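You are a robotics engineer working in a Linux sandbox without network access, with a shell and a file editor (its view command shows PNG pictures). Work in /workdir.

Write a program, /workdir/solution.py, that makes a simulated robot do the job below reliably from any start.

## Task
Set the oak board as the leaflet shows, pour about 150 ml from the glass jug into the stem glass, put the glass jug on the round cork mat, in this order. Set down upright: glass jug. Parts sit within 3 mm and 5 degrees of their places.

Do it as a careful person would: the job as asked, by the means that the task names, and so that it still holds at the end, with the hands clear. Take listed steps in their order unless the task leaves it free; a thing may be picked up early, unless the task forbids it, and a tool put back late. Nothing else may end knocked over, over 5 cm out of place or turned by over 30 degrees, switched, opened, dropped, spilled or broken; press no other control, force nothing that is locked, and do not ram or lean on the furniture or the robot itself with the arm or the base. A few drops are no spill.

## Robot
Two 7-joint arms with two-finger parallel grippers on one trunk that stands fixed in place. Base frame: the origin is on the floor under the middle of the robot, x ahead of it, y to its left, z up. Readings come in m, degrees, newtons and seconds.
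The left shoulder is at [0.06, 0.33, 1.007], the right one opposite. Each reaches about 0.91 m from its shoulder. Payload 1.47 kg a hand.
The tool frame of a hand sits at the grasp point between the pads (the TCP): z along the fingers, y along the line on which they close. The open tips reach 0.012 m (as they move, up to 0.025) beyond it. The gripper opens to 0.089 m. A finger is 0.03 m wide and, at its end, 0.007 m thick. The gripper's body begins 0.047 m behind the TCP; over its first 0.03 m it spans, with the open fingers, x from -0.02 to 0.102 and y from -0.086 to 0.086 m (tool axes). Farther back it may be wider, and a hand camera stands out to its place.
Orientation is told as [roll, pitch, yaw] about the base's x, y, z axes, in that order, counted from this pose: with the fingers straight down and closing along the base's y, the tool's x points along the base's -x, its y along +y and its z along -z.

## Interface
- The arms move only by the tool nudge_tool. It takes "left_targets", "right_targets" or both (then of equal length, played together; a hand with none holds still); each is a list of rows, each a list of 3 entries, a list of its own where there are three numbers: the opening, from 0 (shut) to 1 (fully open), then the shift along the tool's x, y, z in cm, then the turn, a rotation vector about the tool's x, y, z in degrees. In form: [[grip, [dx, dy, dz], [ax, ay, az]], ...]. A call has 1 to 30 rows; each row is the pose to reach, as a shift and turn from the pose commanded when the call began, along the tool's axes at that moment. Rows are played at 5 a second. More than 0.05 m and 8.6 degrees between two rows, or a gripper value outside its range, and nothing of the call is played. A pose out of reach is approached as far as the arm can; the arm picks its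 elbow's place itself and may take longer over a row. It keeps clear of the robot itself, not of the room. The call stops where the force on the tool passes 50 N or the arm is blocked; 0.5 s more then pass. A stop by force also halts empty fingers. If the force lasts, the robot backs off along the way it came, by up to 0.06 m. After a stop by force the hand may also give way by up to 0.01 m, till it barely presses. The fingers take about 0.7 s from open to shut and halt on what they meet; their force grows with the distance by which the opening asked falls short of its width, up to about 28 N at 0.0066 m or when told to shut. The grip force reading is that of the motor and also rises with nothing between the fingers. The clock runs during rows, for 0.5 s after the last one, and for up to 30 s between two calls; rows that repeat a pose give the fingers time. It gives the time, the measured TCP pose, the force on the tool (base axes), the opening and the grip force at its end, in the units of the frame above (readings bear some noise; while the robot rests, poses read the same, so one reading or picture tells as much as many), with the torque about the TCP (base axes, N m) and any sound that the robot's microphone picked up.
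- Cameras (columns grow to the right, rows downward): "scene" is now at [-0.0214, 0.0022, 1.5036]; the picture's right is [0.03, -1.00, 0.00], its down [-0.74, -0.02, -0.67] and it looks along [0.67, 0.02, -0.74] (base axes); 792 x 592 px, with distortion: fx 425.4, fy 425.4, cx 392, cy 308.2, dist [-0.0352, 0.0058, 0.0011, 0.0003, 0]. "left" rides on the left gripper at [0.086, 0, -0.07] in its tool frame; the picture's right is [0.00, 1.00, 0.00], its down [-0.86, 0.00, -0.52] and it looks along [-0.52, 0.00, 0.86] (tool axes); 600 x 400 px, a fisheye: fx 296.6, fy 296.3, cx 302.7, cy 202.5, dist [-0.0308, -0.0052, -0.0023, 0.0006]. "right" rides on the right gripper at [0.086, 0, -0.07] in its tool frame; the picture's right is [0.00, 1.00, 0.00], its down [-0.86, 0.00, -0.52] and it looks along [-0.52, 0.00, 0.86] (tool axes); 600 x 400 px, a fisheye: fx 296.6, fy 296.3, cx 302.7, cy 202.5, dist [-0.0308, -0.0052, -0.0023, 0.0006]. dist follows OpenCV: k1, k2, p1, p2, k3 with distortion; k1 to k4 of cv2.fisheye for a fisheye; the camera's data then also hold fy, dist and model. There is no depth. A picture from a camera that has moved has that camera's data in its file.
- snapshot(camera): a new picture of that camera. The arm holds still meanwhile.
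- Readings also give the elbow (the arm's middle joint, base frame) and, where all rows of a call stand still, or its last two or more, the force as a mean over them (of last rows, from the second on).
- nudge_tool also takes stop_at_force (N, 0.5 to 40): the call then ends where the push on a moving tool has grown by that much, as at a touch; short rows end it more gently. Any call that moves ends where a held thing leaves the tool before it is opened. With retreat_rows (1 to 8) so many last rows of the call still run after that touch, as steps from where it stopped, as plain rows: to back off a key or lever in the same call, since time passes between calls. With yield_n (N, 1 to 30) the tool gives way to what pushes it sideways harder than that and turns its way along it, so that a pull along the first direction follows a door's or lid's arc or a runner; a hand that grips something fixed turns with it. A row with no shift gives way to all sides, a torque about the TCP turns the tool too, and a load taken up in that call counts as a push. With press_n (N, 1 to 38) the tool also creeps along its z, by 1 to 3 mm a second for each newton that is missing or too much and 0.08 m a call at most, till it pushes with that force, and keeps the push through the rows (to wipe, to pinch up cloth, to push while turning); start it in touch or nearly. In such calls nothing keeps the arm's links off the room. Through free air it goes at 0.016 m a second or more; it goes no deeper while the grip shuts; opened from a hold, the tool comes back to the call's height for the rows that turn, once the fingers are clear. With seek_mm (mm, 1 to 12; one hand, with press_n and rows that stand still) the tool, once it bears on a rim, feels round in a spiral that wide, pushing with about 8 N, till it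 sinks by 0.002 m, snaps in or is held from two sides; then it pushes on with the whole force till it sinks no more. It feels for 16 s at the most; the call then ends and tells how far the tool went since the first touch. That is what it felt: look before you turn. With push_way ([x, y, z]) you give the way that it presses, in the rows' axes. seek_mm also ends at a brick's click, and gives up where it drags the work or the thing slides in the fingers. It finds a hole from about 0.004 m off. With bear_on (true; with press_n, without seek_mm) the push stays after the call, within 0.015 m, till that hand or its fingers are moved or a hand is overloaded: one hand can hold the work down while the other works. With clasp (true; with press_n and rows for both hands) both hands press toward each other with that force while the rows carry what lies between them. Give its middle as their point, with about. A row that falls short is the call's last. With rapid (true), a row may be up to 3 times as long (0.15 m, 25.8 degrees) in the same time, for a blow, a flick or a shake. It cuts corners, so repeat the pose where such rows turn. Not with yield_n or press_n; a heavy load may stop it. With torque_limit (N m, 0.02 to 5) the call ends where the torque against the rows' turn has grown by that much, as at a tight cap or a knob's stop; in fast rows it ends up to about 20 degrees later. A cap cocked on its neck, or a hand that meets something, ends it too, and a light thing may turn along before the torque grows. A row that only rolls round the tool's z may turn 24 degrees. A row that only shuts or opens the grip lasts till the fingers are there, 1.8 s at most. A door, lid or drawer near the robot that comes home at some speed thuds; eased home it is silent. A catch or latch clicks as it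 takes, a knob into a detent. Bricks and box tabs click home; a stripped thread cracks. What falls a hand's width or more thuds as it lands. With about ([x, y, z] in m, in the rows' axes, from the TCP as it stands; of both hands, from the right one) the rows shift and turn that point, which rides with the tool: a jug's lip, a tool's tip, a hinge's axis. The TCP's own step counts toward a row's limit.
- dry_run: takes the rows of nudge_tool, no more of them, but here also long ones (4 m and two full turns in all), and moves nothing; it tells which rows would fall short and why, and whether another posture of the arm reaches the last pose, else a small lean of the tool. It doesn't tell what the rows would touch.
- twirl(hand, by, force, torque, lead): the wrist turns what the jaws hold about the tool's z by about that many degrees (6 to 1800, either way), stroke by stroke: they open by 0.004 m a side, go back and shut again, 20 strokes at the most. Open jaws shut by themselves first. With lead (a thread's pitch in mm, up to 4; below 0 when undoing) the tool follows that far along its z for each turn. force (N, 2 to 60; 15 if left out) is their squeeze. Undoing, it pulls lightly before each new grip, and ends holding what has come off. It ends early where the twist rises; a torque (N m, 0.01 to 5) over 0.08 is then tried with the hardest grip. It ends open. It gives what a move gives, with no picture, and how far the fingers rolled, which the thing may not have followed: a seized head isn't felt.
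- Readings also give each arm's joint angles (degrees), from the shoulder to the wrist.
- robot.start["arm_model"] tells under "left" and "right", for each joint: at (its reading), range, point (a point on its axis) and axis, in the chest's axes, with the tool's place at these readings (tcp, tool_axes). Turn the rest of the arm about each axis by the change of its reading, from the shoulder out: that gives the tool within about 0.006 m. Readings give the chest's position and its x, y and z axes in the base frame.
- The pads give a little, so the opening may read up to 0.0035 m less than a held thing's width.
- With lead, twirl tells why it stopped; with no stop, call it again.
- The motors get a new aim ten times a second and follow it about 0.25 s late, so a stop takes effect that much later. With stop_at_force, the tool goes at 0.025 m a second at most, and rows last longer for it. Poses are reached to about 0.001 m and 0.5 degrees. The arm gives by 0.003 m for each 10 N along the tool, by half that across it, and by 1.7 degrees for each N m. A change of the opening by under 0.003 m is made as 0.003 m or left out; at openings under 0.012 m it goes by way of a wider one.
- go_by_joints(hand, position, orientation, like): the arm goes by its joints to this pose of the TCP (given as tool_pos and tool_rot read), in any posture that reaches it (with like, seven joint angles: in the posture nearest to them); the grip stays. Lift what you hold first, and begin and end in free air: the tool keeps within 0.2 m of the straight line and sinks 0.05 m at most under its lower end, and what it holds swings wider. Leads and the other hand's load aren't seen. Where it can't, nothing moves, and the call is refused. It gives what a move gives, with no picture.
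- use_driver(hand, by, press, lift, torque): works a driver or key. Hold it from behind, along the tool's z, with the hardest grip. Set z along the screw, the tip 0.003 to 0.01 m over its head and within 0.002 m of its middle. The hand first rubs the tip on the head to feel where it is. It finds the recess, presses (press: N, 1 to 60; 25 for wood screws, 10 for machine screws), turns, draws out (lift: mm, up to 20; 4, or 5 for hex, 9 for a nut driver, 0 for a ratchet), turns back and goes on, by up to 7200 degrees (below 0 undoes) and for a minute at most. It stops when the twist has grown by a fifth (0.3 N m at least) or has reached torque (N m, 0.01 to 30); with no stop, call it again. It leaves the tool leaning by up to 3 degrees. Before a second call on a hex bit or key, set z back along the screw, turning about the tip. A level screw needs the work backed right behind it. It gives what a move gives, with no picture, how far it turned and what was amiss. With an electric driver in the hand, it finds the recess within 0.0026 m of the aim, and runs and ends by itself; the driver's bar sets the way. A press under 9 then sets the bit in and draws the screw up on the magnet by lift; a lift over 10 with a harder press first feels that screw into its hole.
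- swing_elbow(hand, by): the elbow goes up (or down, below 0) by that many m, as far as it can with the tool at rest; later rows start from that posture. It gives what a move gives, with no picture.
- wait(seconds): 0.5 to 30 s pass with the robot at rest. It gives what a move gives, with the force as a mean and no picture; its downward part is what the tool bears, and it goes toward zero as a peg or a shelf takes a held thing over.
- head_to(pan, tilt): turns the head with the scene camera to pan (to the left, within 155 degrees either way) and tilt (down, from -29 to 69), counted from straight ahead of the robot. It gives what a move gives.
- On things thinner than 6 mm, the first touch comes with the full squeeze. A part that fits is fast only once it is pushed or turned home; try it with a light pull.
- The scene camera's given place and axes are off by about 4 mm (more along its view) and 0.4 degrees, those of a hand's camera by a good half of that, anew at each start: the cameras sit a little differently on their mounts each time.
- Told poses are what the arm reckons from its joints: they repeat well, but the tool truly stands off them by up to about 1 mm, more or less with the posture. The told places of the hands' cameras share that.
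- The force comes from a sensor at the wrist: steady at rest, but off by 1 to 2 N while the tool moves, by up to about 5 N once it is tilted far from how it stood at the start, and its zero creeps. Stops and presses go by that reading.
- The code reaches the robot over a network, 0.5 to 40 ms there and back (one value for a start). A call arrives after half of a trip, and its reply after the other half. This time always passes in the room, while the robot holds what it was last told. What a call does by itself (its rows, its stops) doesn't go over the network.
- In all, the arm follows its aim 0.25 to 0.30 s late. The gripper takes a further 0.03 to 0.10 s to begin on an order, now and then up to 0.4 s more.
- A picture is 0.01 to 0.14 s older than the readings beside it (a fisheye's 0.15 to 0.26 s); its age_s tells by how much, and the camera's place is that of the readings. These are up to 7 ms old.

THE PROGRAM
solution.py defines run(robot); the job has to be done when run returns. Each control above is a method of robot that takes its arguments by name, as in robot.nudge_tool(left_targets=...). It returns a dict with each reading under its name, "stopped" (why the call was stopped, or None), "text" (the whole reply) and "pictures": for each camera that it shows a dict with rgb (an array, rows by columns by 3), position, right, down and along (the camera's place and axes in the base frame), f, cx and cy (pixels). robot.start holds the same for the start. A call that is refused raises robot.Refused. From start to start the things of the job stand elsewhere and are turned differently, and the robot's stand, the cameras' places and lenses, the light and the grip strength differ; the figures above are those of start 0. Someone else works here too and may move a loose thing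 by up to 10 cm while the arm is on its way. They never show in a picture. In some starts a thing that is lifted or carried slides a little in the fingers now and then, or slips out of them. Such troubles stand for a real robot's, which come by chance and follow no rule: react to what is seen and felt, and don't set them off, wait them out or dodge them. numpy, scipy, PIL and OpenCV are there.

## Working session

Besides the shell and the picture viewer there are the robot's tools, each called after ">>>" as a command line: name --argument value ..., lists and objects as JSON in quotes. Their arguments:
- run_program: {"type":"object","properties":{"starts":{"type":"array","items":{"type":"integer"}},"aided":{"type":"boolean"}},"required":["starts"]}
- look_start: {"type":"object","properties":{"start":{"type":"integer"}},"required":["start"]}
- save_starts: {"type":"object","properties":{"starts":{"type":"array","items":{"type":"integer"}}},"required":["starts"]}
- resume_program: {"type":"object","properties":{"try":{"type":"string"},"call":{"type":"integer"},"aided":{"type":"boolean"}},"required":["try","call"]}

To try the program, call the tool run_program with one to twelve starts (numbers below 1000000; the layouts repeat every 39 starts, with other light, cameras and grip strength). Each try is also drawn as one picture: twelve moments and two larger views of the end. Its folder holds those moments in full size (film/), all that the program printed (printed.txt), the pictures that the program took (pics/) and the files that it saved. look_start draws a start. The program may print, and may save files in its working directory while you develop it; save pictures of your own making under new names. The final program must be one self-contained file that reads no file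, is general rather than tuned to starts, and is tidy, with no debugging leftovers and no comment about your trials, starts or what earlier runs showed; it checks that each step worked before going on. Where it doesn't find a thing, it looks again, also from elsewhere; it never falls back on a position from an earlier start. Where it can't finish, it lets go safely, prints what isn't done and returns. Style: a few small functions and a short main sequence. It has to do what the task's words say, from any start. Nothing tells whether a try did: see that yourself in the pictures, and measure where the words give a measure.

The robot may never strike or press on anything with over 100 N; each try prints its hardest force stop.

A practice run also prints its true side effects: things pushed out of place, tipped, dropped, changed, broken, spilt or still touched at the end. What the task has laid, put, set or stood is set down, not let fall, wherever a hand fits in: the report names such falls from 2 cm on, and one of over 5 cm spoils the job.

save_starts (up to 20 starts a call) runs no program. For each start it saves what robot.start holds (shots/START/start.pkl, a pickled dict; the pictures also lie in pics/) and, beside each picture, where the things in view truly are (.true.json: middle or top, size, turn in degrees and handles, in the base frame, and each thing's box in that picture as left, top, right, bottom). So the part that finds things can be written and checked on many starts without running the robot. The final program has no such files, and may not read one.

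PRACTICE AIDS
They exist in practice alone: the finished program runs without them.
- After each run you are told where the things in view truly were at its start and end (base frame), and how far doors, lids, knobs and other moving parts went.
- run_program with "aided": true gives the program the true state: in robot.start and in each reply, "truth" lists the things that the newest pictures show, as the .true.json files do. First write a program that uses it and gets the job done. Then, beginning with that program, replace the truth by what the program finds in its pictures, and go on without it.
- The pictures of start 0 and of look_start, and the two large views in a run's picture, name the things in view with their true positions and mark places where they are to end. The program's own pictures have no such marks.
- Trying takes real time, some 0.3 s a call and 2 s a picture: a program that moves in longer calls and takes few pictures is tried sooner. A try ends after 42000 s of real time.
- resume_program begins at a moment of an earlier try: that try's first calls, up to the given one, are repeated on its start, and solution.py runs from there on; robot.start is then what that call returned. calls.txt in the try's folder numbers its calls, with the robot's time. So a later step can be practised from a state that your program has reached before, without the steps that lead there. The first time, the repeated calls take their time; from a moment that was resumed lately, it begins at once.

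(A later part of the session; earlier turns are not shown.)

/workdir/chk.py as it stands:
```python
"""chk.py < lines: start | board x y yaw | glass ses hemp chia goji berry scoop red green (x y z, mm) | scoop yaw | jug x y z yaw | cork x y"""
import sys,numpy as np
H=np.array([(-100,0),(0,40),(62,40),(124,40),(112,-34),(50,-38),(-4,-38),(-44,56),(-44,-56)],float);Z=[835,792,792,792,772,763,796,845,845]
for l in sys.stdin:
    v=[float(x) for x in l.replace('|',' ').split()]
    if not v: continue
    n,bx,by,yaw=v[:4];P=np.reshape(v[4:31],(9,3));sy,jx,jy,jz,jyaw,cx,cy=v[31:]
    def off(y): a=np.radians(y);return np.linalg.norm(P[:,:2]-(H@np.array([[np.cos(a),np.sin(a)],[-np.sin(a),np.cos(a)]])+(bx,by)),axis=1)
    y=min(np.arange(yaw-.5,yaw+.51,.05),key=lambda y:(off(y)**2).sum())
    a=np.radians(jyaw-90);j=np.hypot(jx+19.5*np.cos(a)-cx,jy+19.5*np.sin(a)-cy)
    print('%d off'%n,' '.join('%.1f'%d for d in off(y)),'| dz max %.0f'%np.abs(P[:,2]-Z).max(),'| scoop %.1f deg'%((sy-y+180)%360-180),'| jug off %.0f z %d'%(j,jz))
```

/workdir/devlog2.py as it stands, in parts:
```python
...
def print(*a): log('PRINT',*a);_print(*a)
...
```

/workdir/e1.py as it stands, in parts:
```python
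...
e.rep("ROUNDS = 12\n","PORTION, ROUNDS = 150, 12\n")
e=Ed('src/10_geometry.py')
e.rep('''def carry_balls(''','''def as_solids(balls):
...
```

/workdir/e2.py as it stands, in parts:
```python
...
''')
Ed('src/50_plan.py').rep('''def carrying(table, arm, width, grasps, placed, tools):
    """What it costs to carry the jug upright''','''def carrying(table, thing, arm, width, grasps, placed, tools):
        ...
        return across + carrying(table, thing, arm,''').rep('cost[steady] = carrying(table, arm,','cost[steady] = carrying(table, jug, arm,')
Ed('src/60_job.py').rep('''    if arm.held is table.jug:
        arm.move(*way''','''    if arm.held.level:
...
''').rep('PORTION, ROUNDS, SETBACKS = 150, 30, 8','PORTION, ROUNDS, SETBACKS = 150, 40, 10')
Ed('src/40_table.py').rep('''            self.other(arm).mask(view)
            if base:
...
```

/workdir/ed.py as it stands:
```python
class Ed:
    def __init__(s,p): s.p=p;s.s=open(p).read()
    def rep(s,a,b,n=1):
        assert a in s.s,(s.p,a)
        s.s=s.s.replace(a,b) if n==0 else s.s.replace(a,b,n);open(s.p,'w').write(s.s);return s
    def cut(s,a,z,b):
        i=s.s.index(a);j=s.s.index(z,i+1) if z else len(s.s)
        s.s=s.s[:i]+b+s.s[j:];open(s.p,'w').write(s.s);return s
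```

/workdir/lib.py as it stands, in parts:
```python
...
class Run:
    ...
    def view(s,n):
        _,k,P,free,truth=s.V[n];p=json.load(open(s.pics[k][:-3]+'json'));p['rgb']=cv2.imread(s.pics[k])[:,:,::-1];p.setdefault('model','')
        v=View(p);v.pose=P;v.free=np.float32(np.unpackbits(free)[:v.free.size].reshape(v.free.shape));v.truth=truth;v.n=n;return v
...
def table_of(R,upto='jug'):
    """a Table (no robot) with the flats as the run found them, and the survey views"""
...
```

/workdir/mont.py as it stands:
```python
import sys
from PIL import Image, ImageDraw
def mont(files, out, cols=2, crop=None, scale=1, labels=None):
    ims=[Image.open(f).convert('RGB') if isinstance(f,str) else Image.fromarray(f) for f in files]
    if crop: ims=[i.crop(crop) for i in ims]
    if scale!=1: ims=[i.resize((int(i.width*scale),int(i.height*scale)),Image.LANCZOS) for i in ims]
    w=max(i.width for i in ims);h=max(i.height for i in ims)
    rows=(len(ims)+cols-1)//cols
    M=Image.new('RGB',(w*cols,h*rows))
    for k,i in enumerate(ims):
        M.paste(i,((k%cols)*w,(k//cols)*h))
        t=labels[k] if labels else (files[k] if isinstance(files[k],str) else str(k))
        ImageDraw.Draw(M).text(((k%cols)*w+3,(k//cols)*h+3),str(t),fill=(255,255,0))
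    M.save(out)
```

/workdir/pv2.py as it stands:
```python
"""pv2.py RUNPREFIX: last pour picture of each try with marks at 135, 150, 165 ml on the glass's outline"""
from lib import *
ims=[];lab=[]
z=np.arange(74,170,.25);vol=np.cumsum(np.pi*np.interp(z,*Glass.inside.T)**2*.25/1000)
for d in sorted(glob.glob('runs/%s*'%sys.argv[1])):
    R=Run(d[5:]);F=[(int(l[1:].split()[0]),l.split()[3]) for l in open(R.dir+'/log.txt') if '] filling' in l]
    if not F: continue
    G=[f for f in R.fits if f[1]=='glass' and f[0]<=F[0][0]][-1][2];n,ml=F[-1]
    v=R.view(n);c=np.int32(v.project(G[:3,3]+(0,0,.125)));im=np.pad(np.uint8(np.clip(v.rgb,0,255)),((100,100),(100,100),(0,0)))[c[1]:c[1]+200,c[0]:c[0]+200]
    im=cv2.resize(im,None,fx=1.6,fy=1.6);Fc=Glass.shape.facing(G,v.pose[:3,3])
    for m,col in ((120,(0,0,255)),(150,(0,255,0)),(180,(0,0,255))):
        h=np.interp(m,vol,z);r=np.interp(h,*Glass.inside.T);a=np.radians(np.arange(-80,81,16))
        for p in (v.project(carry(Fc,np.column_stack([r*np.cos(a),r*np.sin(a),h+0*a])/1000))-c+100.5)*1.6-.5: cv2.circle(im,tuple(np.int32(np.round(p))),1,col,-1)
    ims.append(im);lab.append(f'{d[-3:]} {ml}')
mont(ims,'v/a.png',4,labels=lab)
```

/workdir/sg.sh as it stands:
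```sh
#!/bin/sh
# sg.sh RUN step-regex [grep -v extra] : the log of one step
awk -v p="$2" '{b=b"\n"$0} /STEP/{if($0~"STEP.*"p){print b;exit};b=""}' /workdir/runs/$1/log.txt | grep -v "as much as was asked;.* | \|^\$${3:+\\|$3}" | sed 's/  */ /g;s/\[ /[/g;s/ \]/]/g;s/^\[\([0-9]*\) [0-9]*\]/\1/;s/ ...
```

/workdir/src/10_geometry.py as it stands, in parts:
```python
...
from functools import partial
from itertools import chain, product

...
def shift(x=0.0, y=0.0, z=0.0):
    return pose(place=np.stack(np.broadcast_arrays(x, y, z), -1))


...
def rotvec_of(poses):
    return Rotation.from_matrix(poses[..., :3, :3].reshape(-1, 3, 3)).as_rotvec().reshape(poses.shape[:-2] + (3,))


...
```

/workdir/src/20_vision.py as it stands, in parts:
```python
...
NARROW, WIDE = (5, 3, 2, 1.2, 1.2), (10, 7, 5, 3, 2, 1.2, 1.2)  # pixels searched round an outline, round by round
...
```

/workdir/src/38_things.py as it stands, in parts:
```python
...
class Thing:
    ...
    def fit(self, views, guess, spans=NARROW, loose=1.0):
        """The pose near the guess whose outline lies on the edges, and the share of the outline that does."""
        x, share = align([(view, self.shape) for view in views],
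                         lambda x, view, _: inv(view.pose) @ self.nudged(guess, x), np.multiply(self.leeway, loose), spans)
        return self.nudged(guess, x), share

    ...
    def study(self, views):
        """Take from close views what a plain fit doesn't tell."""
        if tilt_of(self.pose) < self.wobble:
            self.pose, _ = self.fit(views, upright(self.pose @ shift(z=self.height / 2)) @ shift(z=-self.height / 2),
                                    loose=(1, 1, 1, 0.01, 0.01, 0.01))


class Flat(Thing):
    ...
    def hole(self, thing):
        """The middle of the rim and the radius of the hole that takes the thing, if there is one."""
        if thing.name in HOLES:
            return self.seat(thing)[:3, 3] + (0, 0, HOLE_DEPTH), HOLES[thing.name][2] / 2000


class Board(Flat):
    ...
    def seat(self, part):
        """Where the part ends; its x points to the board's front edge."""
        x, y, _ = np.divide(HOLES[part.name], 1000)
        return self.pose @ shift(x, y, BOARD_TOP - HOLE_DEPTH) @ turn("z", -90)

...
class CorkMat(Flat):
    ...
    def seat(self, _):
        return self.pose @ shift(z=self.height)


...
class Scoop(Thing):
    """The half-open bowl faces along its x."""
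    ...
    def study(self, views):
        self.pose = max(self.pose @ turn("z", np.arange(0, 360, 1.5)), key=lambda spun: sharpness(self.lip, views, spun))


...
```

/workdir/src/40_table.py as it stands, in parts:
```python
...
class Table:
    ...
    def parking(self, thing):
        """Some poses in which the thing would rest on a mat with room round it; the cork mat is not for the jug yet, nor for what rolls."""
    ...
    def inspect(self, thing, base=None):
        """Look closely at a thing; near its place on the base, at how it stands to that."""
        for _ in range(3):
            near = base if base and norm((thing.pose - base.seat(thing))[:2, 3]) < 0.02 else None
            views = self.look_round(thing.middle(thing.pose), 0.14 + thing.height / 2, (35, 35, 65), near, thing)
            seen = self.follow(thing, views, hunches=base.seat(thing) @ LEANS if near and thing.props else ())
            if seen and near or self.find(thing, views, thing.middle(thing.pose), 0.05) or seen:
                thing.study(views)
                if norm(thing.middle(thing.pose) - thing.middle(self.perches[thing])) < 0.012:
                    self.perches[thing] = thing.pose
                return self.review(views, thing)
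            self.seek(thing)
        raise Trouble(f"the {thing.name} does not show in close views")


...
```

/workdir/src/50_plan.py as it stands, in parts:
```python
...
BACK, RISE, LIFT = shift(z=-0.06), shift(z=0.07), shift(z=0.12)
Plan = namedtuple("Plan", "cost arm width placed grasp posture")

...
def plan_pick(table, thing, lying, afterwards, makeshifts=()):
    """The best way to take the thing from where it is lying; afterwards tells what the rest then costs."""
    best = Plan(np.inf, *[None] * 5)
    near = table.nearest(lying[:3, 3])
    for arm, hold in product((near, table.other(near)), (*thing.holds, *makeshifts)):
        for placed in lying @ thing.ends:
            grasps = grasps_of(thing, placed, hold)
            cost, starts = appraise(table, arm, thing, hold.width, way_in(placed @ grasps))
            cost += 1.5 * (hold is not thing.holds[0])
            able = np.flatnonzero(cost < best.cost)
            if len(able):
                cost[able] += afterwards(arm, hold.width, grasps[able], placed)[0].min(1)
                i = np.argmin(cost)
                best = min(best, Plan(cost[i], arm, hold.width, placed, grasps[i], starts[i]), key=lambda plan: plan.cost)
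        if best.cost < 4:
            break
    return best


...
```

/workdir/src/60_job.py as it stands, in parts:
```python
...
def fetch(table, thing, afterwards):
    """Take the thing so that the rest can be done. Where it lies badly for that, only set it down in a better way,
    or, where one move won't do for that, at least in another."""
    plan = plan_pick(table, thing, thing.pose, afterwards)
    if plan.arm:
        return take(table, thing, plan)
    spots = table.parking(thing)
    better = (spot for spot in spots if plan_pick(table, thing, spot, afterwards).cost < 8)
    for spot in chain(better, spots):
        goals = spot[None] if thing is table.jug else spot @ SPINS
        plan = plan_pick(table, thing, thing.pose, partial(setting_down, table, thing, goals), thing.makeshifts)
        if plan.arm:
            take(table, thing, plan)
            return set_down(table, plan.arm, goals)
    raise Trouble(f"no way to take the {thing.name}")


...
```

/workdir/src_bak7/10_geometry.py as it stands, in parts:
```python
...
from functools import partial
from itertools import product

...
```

View /workdir/v/a.png

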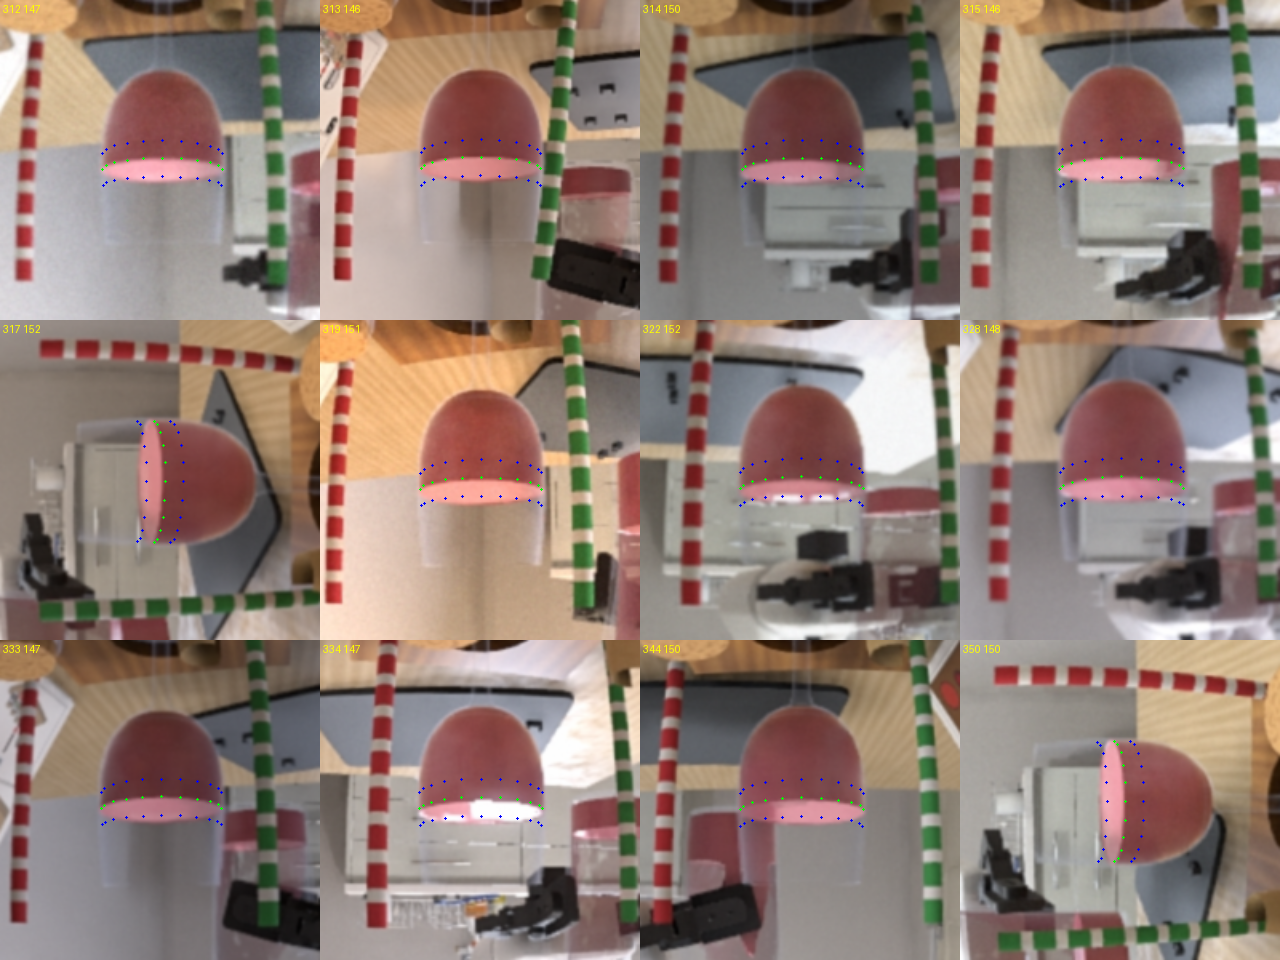

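```bash
cd /workdir; awk -F'[][ ]' '$2>=455 && $2<=790' runs/047_start344/log.txt | grep -v "steer\|squeeze\|DIP" | cut -c1-135 | head -70
```

```text
[462 710] anchor 3 [-0.1  1.4 -2. ] [ 0.  -0.1 -0.2] 0.63
[462 710] follow scoop True score -0.42 share 0.57 at [669.2 -80.3 795.3] tilt 1.7 0.3s
[462 710] SEATS scoop [-0.3  1.4 -2.5] [ 1.7 -0.5  8.9] at [669.8 -80.3 797.8] tilt 0.0
[462 710] GUIDE 8.9 cost 0.6 right
[468 719] follow scoop False score -0.52 share 0.51 at [669.2 -80.3 795.3] tilt 1.7 0.0s
[473 727] closed 20.0 F 21.8
[491 753] anchor 3 [-0.   1.6 -2. ] [ 0.  -0.2 -0.1] 0.67
[491 753] follow scoop True score -0.39 share 0.45 at [668.8 -79.7 790.6] tilt 3.1 0.3s
[491 753] not seated scoop [ 1.4  1.2 -7.1] [ -4.6  -1.3 173.9] at [669.8 -80.3 797.8] tilt 0.0
[491 753] plan scoop cost 1.25 right 0.012 pitch 65 camup -0.4 z 0.052 [ 18.  35. -10.  79.  34.  67.  75.] 0.1s
[497 766] follow scoop False score -0.33 share 0.26 at [668.8 -79.7 790.6] tilt 3.1 0.0s
[497 766] PRINT Trouble: the scoop is no longer where it was
[511 783] find scoop False score -0.30 share 0.46 at [668.8 -79.7 790.6] tilt 3.1 2.0s
[523 801] find scoop False score -0.27 share 0.62 at [668.8 -79.7 790.6] tilt 3.1 2.2s
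[535 816] find scoop False score -0.24 share 0.73 at [668.8 -79.7 790.6] tilt 3.1 2.3s
[547 832] find scoop False score -0.35 share 0.66 at [668.8 -79.7 790.6] tilt 3.1 2.3s
[547 832] PRINT Trouble: the scoop is nowhere to be seen
[556 847] anchor 3 [-0.4  1.5 -1.8] [ 0.  -0.1 -0.1] 0.70
[556 847] follow scoop True score -0.37 share 0.56 at [668.9 -79.8 791.8] tilt 1.3 0.3s
[556 847] not seated scoop [-0.2 -0.1 -6. ] [   0.4   -1.5 -114. ] at [669.8 -80.3 797.8] tilt 0.0
[556 847] plan scoop cost 2.08 right 0.012 pitch 65 camup -0.4 z 0.052 [ 16.  45. -10.  60.  31.  81.  70.] 0.1s
[562 859] follow scoop False score -0.30 share 0.37 at [668.9 -79.8 791.8] tilt 1.3 0.0s
[562 859] PRINT Trouble: the scoop is no longer where it was
[576 877] find scoop False score -0.30 share 0.52 at [668.9 -79.8 791.8] tilt 1.3 2.0s
[588 895] find scoop False score -0.25 share 0.49 at [668.9 -79.8 791.8] tilt 1.3 2.2s
[600 910] find scoop False score -0.26 share 0.73 at [668.9 -79.8 791.8] tilt 1.3 2.3s
[612 926] find scoop False score -0.28 share 0.57 at [668.9 -79.8 791.8] tilt 1.3 2.3s
[612 926] PRINT Trouble: the scoop is nowhere to be seen
[621 938] anchor 3 [-0.6  1.4 -2.2] [ 0.   0.  -0.2] 0.61
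[621 938] follow scoop True score -0.40 share 0.54 at [669.3 -79.6 797.3] tilt 1.4 0.3s
[621 938] SEATS scoop [ 0.2 -0.  -0.4] [-1.  -0.9  1.5] at [669.8 -80.3 797.8] tilt 0.0
[621 938] STEP face scoop True
[634 957] follow glass True score 0.40 share 0.60 at [581.2 314.2 833.6] tilt 0.2 0.1s
[634 957] find glass True score 0.40 share 0.61 at [581.2 314.2 833.6] tilt 0.2 0.3s
[634 957] plan glass cost 1.29 left 0.01 pitch 20 camup 0.9 z 0.042 [ -33.   53.    8.   71.   45.  105. -135.] 0.6s
[641 971] follow glass True score 0.26 share 0.54 at [581.  315.1 833.6] tilt 0.0 0.0s
[646 979] closed 10.5 F 22.0
[662 1010]   nudge_tool {'stop_at_force': 2} stopped in row 5 (left hand): the force on the tool changed by as much as was asked; the c
[680 1034] follow glass True score 0.42 share 0.58 at [591.9 323.  834. ] tilt 0.1 0.1s
[680 1034] find glass True score 0.42 share 0.59 at [591.9 323.  834. ] tilt 0.1 0.2s
[680 1034] plan glass cost 6.45 left 0.01 pitch 15 camup 1.0 z 0.046 [ -70.   45.   45.  107.   44.   70. -131.] 0.7s
[687 1046] follow glass True score 0.12 share 0.55 at [592.2 324.  834. ] tilt 0.0 0.0s
[692 1054] closed 10.5 F 22.2
[709 1086]   nudge_tool {'stop_at_force': 2} stopped in row 6 (left hand): the force on the tool changed by as much as was asked; the c
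[727 1114] follow glass True score 0.43 share 0.60 at [588.6 276.5 834.6] tilt 0.0 0.1s
[727 1114] find glass True score 0.43 share 0.61 at [588.6 276.5 834.5] tilt 0.0 0.3s
[727 1114] plan glass cost 1.30 left 0.01 pitch 20 camup 0.9 z 0.042 [ -30.   55.   12.   68.   44.  104. -133.] 0.4s
[734 1128] follow glass True score 0.19 share 0.55 at [589.2 277.7 834.5] tilt 0.0 0.0s
[739 1135] closed 10.5 F 21.6
[756 1167]   nudge_tool {'stop_at_force': 2} stopped in row 5 (left hand): the force on the tool changed by as much as was asked; the c
[775 1193] follow glass True score 0.40 share 0.59 at [591.9 323.1 834.2] tilt 0.0 0.1s
[775 1193] find glass True score 0.40 share 0.59 at [591.9 323.1 834.2] tilt 0.1 0.4s
[775 1193] plan glass cost 1.29 left 0.01 pitch 20 camup 0.9 z 0.042 [ -33.   56.    9.   66.   45.  106. -133.] 1.0s
[782 1208] follow glass True score 0.28 share 0.53 at [592.4 324.4 834.3] tilt 0.0 0.0s
[787 1216] closed 10.5 F 21.6
```

```bash
cd /workdir && cat show.py; cat lib.py | head -60
```

```text
"""show.py RUN call[:name] ... : overlays of the logged fits"""
import sys,pickle,glob,cv2,numpy as np
from mont import mont
run=glob.glob(f'/workdir/runs/{sys.argv[1]}')[0];L=pickle.load(open(run+'/log.pkl','rb'))
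PIC=dict(zip([int(l.split()[0]) for l in open(run+'/calls.txt') if 'snapshot' in l],sorted(glob.glob(run+'/pics/*.png'),key=lambda f:int(f.split('/')[-1].split('_')[0]))[3:]))
ims=[];lab=[];S=2;C=200;full=False
for a in sys.argv[2:]:
    if a=='full': full=True;S=1;continue
    if a[0]=='x': S=float(a[1:]);continue
    n,_,name=a.partition(':');V={}
    for k,nm,P,views in L['fits']:
        if k==int(n) and name in nm:
            for vn,_,tr in views: V.setdefault(vn,[]).append(tr)
    if not V: V={int(n):[]}
    for vn,trs in V.items():
        f=PIC[vn];im=cv2.resize(cv2.imread(f)[:,:,::-1],None,fx=S,fy=S,interpolation=cv2.INTER_CUBIC)
        for px,nn in trs:
            for p,m in zip((px+.5)*S-.5,nn): cv2.line(im,tuple((p*16).astype(int)),tuple(((p+m*1.5)*16).astype(int)),(0,255,255),1,cv2.LINE_AA,4)
        if not full:
            c=trs[0][0] if trs and len(trs[0][0]) else np.array([[300,200]]);c=((c.min(0)+c.max(0))/2*S).astype(int)
            im=np.pad(im,((C,C),(C,C),(0,0)))[c[1]:c[1]+2*C,c[0]:c[0]+2*C]
        ims.append(np.ascontiguousarray(im));lab.append(f'{a} {vn}')
mont(ims,'/workdir/v/a.png',min(len(ims),3 if full else 4),labels=lab)
import glob,pickle,sys,os,time
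for _f in sorted(glob.glob('/workdir/src/*.py')): exec(compile(open(_f).read(),_f,'exec'))
from mont import mont
np.set_printoptions(precision=3,suppress=True,linewidth=200)
def overlay(view,items,scale=2,crop=None,gamma=1):
    im=cv2.resize(np.clip(view.rgb,0,255),None,fx=scale,fy=scale,interpolation=cv2.INTER_CUBIC)
    im=(255*(np.clip(im,0,255)/255.)**gamma).astype(np.uint8);allp=[]
    for shape,T in items:
        pts,px,n,c=trace(view,shape,inv(view.pose)@T)
        for p,m in zip((px+0.5)*scale-0.5,n):
            cv2.line(im,tuple((p*16).astype(int)),tuple(((p+m*2.5)*16).astype(int)),(0,255,255),1,cv2.LINE_AA,4)
        allp.append(px)
    if crop:
        c=np.concatenate(allp);c=((c.min(0)+c.max(0))/2*scale).astype(int) if len(c) else np.array([300,200])*scale
        im=np.pad(im,((crop,crop),(crop,crop),(0,0)));im=im[c[1]:c[1]+2*crop,c[0]:c[0]+2*crop]
    return im
def thaw(d):
    v=View.__new__(View);v.__dict__.update(d);v.rgb=np.float32(v.rgb);v.free=np.float32(v.free);v.soft=np.log(cv2.GaussianBlur(v.rgb,(0,0),1.2)+20);return v
def survey(s):
    D,T=pickle.load(open(sorted(glob.glob(f'/workdir/runs/*_start{s}/survey.pkl'))[-1],'rb'))
    return [thaw(d) for d in D],T
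import json
class Run:
    def __init__(s,pat):
        s.dir=sorted(glob.glob(f'/workdir/runs/{pat}'))[-1];L=pickle.load(open(s.dir+'/log.pkl','rb'));s.fits=L['fits'];s.L=L
        s.V={v[0]:v for v in L['views'] if v and v[1]>=0}
        s.pics=[f for f in sorted(glob.glob(s.dir+'/pics/*.png'),key=lambda f:int(f.split('/')[-1].split('_')[0])) if '/000_' not in f[len(s.dir):]]
    def view(s,n):
        _,k,P,free,truth=s.V[n];p=json.load(open(s.pics[k][:-3]+'json'));p['rgb']=cv2.imread(s.pics[k])[:,:,::-1];p.setdefault('model','')
        v=View(p);v.pose=P;v.free=np.float32(np.unpackbits(free)[:v.free.size].reshape(v.free.shape));v.truth=truth;v.n=n;return v
    def sets(s,name):
        return [(n,nm,P,[s.view(v[0]) for v in vs]) for n,nm,P,vs in s.fits if name in nm]
def plot(x,ys,lo=None,hi=None,size=(380,180)):
    im=np.full((size[1],size[0],3),255,np.uint8);ys=np.array(ys);lo=ys.min() if lo is None else lo;hi=ys.max() if hi is None else hi
    X=lambda v:(np.asarray(v)-np.min(x))/np.ptp(x)*(size[0]-1);Y=lambda v:(hi-np.asarray(v))/(hi-lo)*(size[1]-1)
    cv2.line(im,(int(X(0)),0),(int(X(0)),size[1]),(200,200,200));cv2.line(im,(0,int(Y(0))),(size[0],int(Y(0))),(200,200,200));cv2.rectangle(im,(0,0),(size[0]-1,size[1]-1),(0,0,0))
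    for y,c in zip(ys,[(0,0,255),(255,0,0),(0,160,0),(200,0,200),(0,0,0)]): cv2.polylines(im,[np.int32(np.c_[X(x),Y(y)])],False,c,1,cv2.LINE_AA)
    cv2.putText(im,'%.2f..%.2f'%(lo,hi),(size[0]-100,12),0,.4,(0,0,0));return im
S8=(41,47,55,70,50,71,40,100)
def tr(v,key): return [x for x in v.truth if key in x['name']][0]
def table_of(R,upto='jug'):
    """a Table (no robot) with the flats as the run found them, and the survey views"""
    t=Table.__new__(Table);A=Arm
    class N:
        def __init__(s,r,side): s.side=side;s.held=None;s.outward=1 if side=='left' else -1
    globals()['Arm']=N;Table.__init__(t,None);globals()['Arm']=A
    for th in t.flats+[t.leaflet]:
        f=[f for f in R.fits if f[1]==th.name]
        if f: th.pose=f[0][2]
    V=[R.view(n) for n in sorted(R.V)[:7]];t.board.pose=t.board.fit(V[1:],t.board.pose,WIDE)[0]
    return t,V
def raw_poses(R):
    """camera poses before any anchoring"""
    J={}
    for n,v in R.V.items():
        p=json.load(open(R.pics[v[1]][:-3]+'json'));J[n]=(R.pics[v[1]].split('_')[-1],pose(Rotation.from_matrix(np.column_stack([p['right'],p['down'],p['along']])).as_rotvec(),p['position']))
    out={}
    for cam in ('left.png','right.png'):
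        ns=[n for n in J if J[n][0]==cam];A=np.array([J[n][1] for n in ns]);B=np.array([R.V[n][2] for n in ns])
        f=lambda x:pose(place=x[6:])@A@pose(x[3:6],x[:3])
```

```bash
cd /workdir && python3 show.py 047_start344 x3 462:scoop 491:scoop 556:scoop 621:scoop; W=125 ./sg.sh 047_start344 "put glass" "steer\|squeeze\|DIP\|nudge\|follow\|closed" | head -30; grep "SEATS scoop\|not seated scoop" runs/047*/log.txt | sed 's/runs.047_start//;s/.log.txt//' | cut -c1-75
```

```text
634 find glass + 0.40 0.61 at [581.2 314.2 833.6] tilt 0.2
634 plan glass cost 1.29 left 0.01 pitch 20 camup 0.9 z 0.042 [-33. 53. 8. 71. 45. 105. -135.]
680 find glass + 0.42 0.59 at [591.9 323. 834.] tilt 0.1
680 plan glass cost 6.45 left 0.01 pitch 15 camup 1.0 z 0.046 [-70. 45. 45. 107. 44. 70. -131.]
727 find glass + 0.43 0.61 at [588.6 276.5 834.5] tilt 0.0
727 plan glass cost 1.30 left 0.01 pitch 20 camup 0.9 z 0.042 [-30. 55. 12. 68. 44. 104. -133.]
775 find glass + 0.40 0.59 at [591.9 323.1 834.2] tilt 0.1
775 plan glass cost 1.29 left 0.01 pitch 20 camup 0.9 z 0.042 [-33. 56. 9. 66. 45. 106. -133.]
821 find glass + 0.42 0.61 at [591.9 323.2 834.3] tilt 0.2
821 plan glass cost 6.46 left 0.01 pitch 15 camup 1.0 z 0.046 [-70. 45. 45. 107. 44. 70. -131.]
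869 find glass + 0.48 0.62 at [592.2 323.4 833.5] tilt 0.3
869 plan glass cost 6.47 left 0.01 pitch 15 camup 1.0 z 0.046 [-70. 45. 45. 107. 44. 70. -131.]
895 anchor 3 [-2.1 0.9 -1.9] [0. 0. 0.] 0.70
904 ENTER +
926 anchor 3 [-0.3 1.4 -2.3] [0. -0.1 -0.1] 0.58
926 SEATS glass [0.6 -0.8 0.7] [0. -0. 29.9] at [633.8 -177.1 836.8] tilt 0.0
926 STEP put glass +
312:[459 719] SEATS scoop [-0.8  0.4  0.4] [  0.9   0.9 117.1] at [692.8 12
312:[489 769] SEATS scoop [-0.4  0.3  0.5] [-0.4 -0.2 -1.5] at [692.8 123.4
313:[473 742] SEATS scoop [0.1 0.2 0.2] [ -0.2  -0.6 120.2] at [744.2  -7.8
313:[506 796] SEATS scoop [ 0.  -0.3 -0.4] [-0.1 -0.3 89.9] at [744.2  -7.8
313:[536 846] SEATS scoop [0.7 0.4 0.3] [-0.3 -0.1  1.5] at [744.2  -7.8 79
314:[492 762] SEATS scoop [-0.6 -0.2 -0. ] [  0.6  -0.  116.9] at [692.8  5
314:[526 820] SEATS scoop [ 0.  -0.3 -0.4] [-0.9 -0.3 -1.5] at [692.8  54.4
315:[844 1237] SEATS scoop [-0.1  0.3 -0.2] [  0.3  -0.8 106.6] at [571.8  
315:[873 1288] SEATS scoop [-0.   0.4 -3.8] [  -0.1   -0.4 -115.5] at [571.
315:[902 1336] SEATS scoop [ 0.3 -1.1 -1.1] [ -0.2   0.1 114. ] at [571.8  
315:[931 1386] SEATS scoop [ 0.5 -0.5 -0.5] [ 0.4 -0.6  4.5] at [571.8  18.
315:[960 1428] SEATS scoop [ 0.3 -1.2  0.3] [-0.4  0.2 -1.5] at [571.8  18.
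317:[451 702] SEATS scoop [-1.1 -0.2 -1. ] [  0.1   0.6 115.3] at [627.4 -6
317:[480 752] SEATS scoop [-0.3  0.  -0.5] [-0.2 -0.4  1.5] at [627.4 -60.7
319:[469 731] SEATS scoop [ 0.8 -0.7 -0.4] [ -0.5   0.2 118.6] at [736.7 -3
319:[502 787] SEATS scoop [1.  1.5 0.2] [ 1.6 -1.8 74. ] at [736.7 -34.3 79
319:[532 836] SEATS scoop [ 0.2 -0.1 -0.3] [-0.7 -0.  16.5] at [736.7 -34.3
319:[561 881] SEATS scoop [ 0.8 -0.2 -0.6] [-0.2 -0.6 -1.5] at [736.7 -34.3
322:[502 790] SEATS scoop [ 0.1 -0.9 -0.6] [  0.3   0.3 118.1] at [605.1 -3
322:[532 839] SEATS scoop [ 0.9 -1.2 -0.2] [-0.5 -0.2 -1.5] at [605.1 -34. 
328:[535 804] SEATS scoop [ 0.9 -0.9  0.1] [ -0.7  -0.3 112.5] at [633.4 -7
328:[564 854] SEATS scoop [ 0.9 -0.5 -0.7] [ 0.1 -1.   6. ] at [633.4 -76.2
328:[593 901] SEATS scoop [-0.2  0.2  0.5] [0.5 0.2 0. ] at [633.4 -76.2 79
333:[456 720] SEATS scoop [ 0.6  0.7 -0.5] [  1.2  -1.7 119.9] at [739.6  6
333:[485 768] SEATS scoop [ 1.  -0.3  0. ] [ 0.2 -0.1 88.4] at [739.6  69.3
333:[518 826] SEATS scoop [ 0.5 -0.8  0.1] [-0.5  0.3  0. ] at [739.6  69.3
334:[440 704] SEATS scoop [-0.1 -0.7 -0.3] [ -0.3   0.4 118.6] at [605.7 10
334:[469 754] SEATS scoop [ 1.1  0.4 -0.5] [ 0.2  0.1 -1.5] at [605.7 103.1
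344:[462 710] SEATS scoop [-0.3  1.4 -2.5] [ 1.7 -0.5  8.9] at [669.8 -80.3
344:[491 753] not seated scoop [ 1.4  1.2 -7.1] [ -4.6  -1.3 173.9] at [669
344:[556 847] not seated scoop [-0.2 -0.1 -6. ] [   0.4   -1.5 -114. ] at [
344:[621 938] SEATS scoop [ 0.2 -0.  -0.4] [-1.  -0.9  1.5] at [669.8 -80.3
350:[483 757] SEATS scoop [ 0.  -1.1  0.2] [ -1.   -0.2 130.4] at [597.7  8
350:[512 808] SEATS scoop [ 0.6 -0.5  0.3] [ 0.6 -0.9  1.4] at [597.7  84.3
```

View /workdir/v/a.png

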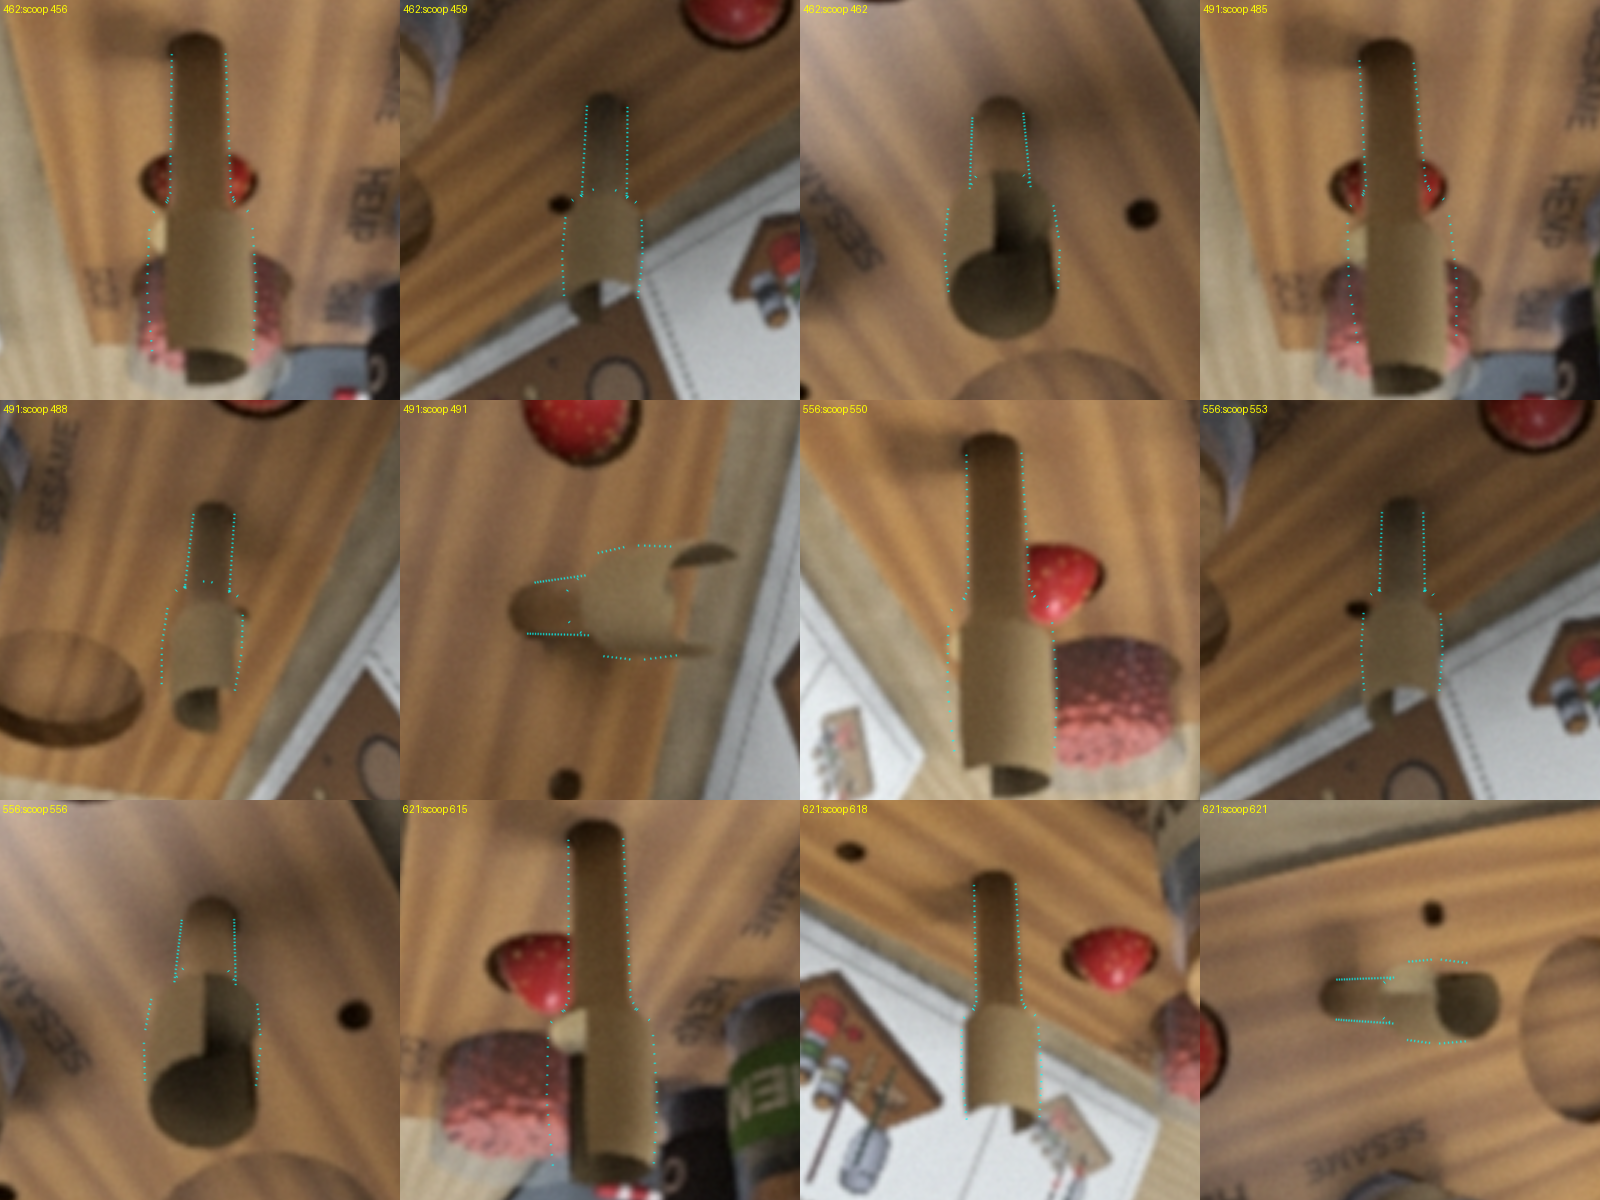

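```bash
cd /workdir && for s in 312 322 319 313 333; do echo "== $s"; grep "plan glass\|plan jug\|ENTER False\|find jug\|find glass" runs/047_start$s/log.txt | awk 'NR>3' | sed 's/score.*at \[/[/;s/camup.*//;s/tilt.*//;s/True//' | cut -c1-70 | tr '\n' ';' | cut -c1-900; echo; done
cat > sc.py <<'E'
"""scoop in hole: spin read with and without the floor limit"""
from lib import *
for d in sorted(glob.glob('runs/047*')):
    R=Run(d[5:]);b=Board('b');s=Scoop('scoop');t,_=table_of(R);seat=t.board.seat(s);out=[]
    for n,nm,P,vs in R.fits:
        if nm=='scoop' and len(vs)==3 and norm((P-seat)[:2,3])<.01:
            V=[R.view(v[0]) for v in vs]
            for v in V: v.hole=t.board.hole(s)
            r=[]
            for Q in (P,shift(z=max(0,(seat-P)[2,3]))@P):
                s.pose=Q;s.study(V);r.append(np.degrees(rotvec_of(inv(seat)@s.pose))[2])
            Q=s.fit(V,seat,WIDE,(1,1,.2,1,1,1))[0];s.pose=Q;s.study(V);r.append(np.degrees(rotvec_of(inv(seat)@s.pose))[2])
            out.append('%d z%.1f %.0f/%.0f/%.0f'%(n,1000*(P-seat)[2,3],*r))
    print(d[-3:],' | '.join(out),flush=True)
E
python3 sc.py
```

```text
== 312
[501 788] find glass  [669.5 390.2 831.3] ;[501 788] plan glass cost 1.51 left 0.01 pitch 20 ;[843 1269] find jug  [784.2 379.7 808.4] ;[843 1269] plan jug cost 2.72 left 0.074 pitch 60 ;[889 1370] find jug  [775.9 392.9 809.1] ;[889 1370] plan jug cost 1.66 left 0.072 pitch 25 ;[936 1478] find jug  [754.5 396.4 807.5] ;[936 1478] plan jug cost 2.83 left 0.074 pitch 75 ;[983 1577] find jug  [662.1 404.9 806.5] ;[983 1577] plan jug cost 4.70 left 0.072 pitch 5 ;

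== 322
[544 858] find glass  [713.6 384.6 834.1] ;[544 858] plan glass cost 3.18 left 0.01 pitch 20 ;[594 938] find glass  [725.1 373.5 832.5] ;[594 938] plan glass cost 3.33 left 0.01 pitch 20 ;[641 1014] find glass  [725.2 372.3 832.5] ;[641 1014] plan glass cost 1.76 left 0.01 pitch 20 ;[1105 1670] find jug  [598.3 378.4 808.7] ;[1105 1670] plan jug cost 3.20 left 0.072 pitch 5 ;

== 319
[572 898] find glass  [623.5 327.7 833.7] ;[572 898] plan glass cost 2.22 left 0.01 pitch 20 ;[625 990] plan glass cost 1.95 right 0.01 pitch 20 ;[719 1127] ENTER False;[757 1190] find glass  [ 697.2 -329.5  833.7] ;[757 1190] plan glass cost 1.97 right 0.01 pitch 20 ;[1128 1726] find jug  [723.2 270.  809.4] ;[1128 1726] plan jug cost 2.74 left 0.074 pitch 60 ;[1176 1810] find jug  [643.2 333.1 808.2] ;[1176 1810] plan jug cost 4.71 left 0.072 pitch 15 ;

== 313
[547 862] find glass  [587.3 409.1 833.8] ;[547 862] plan glass cost 2.75 left 0.01 pitch 20 ;[597 953] find glass  [585.7  -1.  833.1] ;[597 953] plan glass cost 2.06 right 0.01 pitch 20 ;[926 1434] find jug  [603.6 295.1 808.6] ;[926 1434] plan jug cost 2.72 left 0.074 pitch 75 ;[972 1519] find jug  [590.4 325.5 808.7] ;[972 1519] plan jug cost 3.47 left 0.072 pitch 15 ;

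== 333
[527 840] find glass  [590.2 468.8 833.6] ;[527 840] plan glass cost 1.35 left 0.01 pitch 20 ;[574 923] find glass  [599.2 483.3 834. ] ;[574 923] plan glass cost 3.74 left 0.01 pitch 20 ;[1199 1855] find jug  [633.4 361.5 809.3] ;[1199 1855] plan jug cost 2.76 left 0.074 pitch 75 ;[1245 1940] find jug  [624.5 418.1 809. ] ;[1245 1940] plan jug cost 3.53 left 0.072 pitch 15 ;

312 459 z0.4 117/117/117 | 489 z0.5 -2/-2/-1
313 473 z0.2 120/120/120 | 506 z-0.4 90/90/90 | 536 z0.4 2/2/2
314 492 z-0.0 117/117/117 | 526 z-0.4 -1/0/0
315 844 z-0.2 107/105/107 | 873 z-3.8 -115/0/0 | 902 z-1.1 114/114/114 | 931 z-0.5 5/5/5 | 960 z0.3 -1/-1/-1
317 451 z-1.0 115/115/116 | 480 z-0.5 2/2/2
319 469 z-0.4 119/119/119 | 502 z0.2 74/74/72 | 532 z-0.3 17/17/17 | 561 z-0.6 -1/-1/-1
322 502 z-0.6 118/118/119 | 532 z-0.2 -1/-1/-1
328 535 z0.1 112/112/113 | 564 z-0.7 6/6/6 | 593 z0.5 0/0/0
333 456 z-0.5 120/120/120 | 485 z0.0 88/88/89 | 518 z0.1 0/0/0
334 440 z-0.3 119/119/118 | 469 z-0.5 -1/-1/-1
344 462 z-2.5 9/9/9 | 491 z-7.1 174/-8/-1 | 556 z-6.0 -114/-0/0 | 621 z-0.4 1/1/2
350 483 z0.2 130/130/131 | 512 z0.3 1/1/2
```

```bash
cd /workdir && cp -r src src_bak8 && python3 - <<'E'
from ed import Ed
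Ed('src/10_geometry.py').rep("from itertools import chain, product","from itertools import product")
e=Ed('src/60_job.py')
e.cut("    spots = table.parking(thing)\n    better","        goals = spot[None]","    for spot in sorted(table.parking(thing), key=lambda spot: max(EASY, plan_pick(table, thing, spot, afterwards).cost)):\n")
Ed('src/50_plan.py').rep("if best.cost < 4:","if best.cost < EASY:").rep('''Plan = namedtuple(''','''EASY = 4  # the cost below which a plan is good enough
Plan = namedtuple(''')
Ed('src/40_table.py').rep('''                thing.study(views)
''','''                sunk = (base.seat(thing) - thing.pose)[2, 3] if near else 0  # nothing lies deeper than its seat
                thing.pose = shift(z=max(0, sunk)) @ thing.pose
                thing.study(views)
''')
E
(time ONLY=glass,jug python3 t.py) > t.out 2>&1; cut -c1-150 t.out
```

```text
Still running in the background as job /tmp/bash_jobs.1000/3d2ffff961b6 (pid 4142).
```

```bash
cd /workdir; cut -c1-150 t.out; ls /tmp/bash_jobs.1000/3d2ffff961b6; pgrep -fc "t.py"
```

```text
0 [413s 52p cpu 200] gla:l1.6 jug(65):l1.3 jug(64):l2.7* jug(62):l2.8* jug:l4.4 
1 [367s 45p cpu 122] gla(52):l2.7 gla:l2.0 jug(62):l2.8* jug:l3.6 
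2 [286s 38p cpu 70] gla:l1.5 jug(62):l3.7* jug:l3.4 
3 [287s 38p cpu 75] gla:l3.4 jug(62):l2.8* jug:l3.3 
4 [299s 38p cpu 73] gla:l2.8 jug(62):l2.7* jug:l3.4 
5 [286s 38p cpu 76] gla:l1.3 jug(62):l1.4 jug:l3.4 
6 [423s 52p cpu 123] gla:l1.5 gla(51):l1.3 gla:r2.1 jug(62):l2.2 jug:l3.8 
7 [300s 38p cpu 79] gla:l2.0 jug(62):l3.2* jug:l3.5 
8 [291s 38p cpu 73] gla:l2.6 jug(62):l3.3* jug:l3.7 
9 [281s 38p cpu 76] gla:l2.0 jug(62):l3.3* jug:l3.6 
10 [214s 31p cpu 15] gla:l3.2 jug:l3.2 
11 [287s 38p cpu 80] gla:l1.5 jug(62):l4.7* jug:l3.5 
12 [289s 38p cpu 87] gla:l2.0 jug(62):l2.7* jug:l3.7 
13 [286s 38p cpu 84] gla:l2.4 jug(62):l3.2* jug:l3.5 
14 [288s 38p cpu 82] gla:l1.3 jug(62):l1.7 jug:l3.4 
15 [278s 38p cpu 91] gla:l1.3 jug(62):l1.4 jug:l3.7 
16 [215s 31p cpu 14] gla:l2.9 jug:l3.2 
17 [290s 38p cpu 94] gla:l2.4 jug(65):l3.3* jug:l3.5 
18 [284s 38p cpu 118] gla:l3.8 jug(62):l2.9* jug:l3.7 
19 [288s 38p cpu 121] gla:l3.4 jug(62):l2.8* jug:l3.5 
20 [275s 38p cpu 118] gla:l3.8 jug(62):l2.8* jug:l3.6 
21 [377s 45p cpu 147] gla(51):l1.3 gla:r2.1 jug(62):l2.7* jug:l3.5 
22 [352s 45p cpu 173] gla(51):l2.9* gla:l2.9 jug(62):l3.3* jug:l3.2 
23 [293s 38p cpu 128] gla:l3.1 jug(62):l2.7* jug:l3.3 
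24 [281s 38p cpu 109] gla:l2.5 jug(62):l2.7* jug:l3.3 
25 [274s 38p cpu 104] gla:l2.3 jug(62):l2.7* jug:l3.3 
26 [286s 38p cpu 66] gla(52):l5.0* gla:l1.4 jug:l3.4 
27 [284s 38p cpu 108] gla:l3.7 jug(62):l3.2* jug:l3.4 
28 [269s 38p cpu 126] gla:l3.7 jug(62):l2.7* jug:l3.3 
29 [366s 45p cpu 133] gla(52):l2.0 gla:r1.9 jug(62):l1.8 jug:l3.4 
30 [289s 38p cpu 103] gla:l2.0 jug(62):l3.0* jug:l3.7 
31 [362s 45p cpu 152] gla(52):l1.7 gla:l3.3 jug(62):l2.8* jug:l3.2 
32 [364s 45p cpu 158] gla(52):l1.4 gla:r1.3 jug(62):l1.6 jug:r4.0 
33 [281s 38p cpu 100] gla:l1.6 jug(62):l2.8* jug:l3.3 
34 [358s 45p cpu 148] gla(52):l1.3 gla:r1.7 jug(62):l1.9 jug:l3.3 
35 [283s 38p cpu 103] gla:l2.4 jug(62):l3.1* jug:l3.5 
36 [299s 38p cpu 98] gla:l3.1 jug(62):l2.7* jug:l3.8 
37 [219s 31p cpu 18] gla:l2.9 jug:l4.9 
38 [280s 38p cpu 103] gla:l3.2 jug(62):l2.9* jug:l3.5 

real	33m17.548s
user	62m56.405s
sys	0m16.515s
pid
rc
stderr
stdout
waiter
0
```

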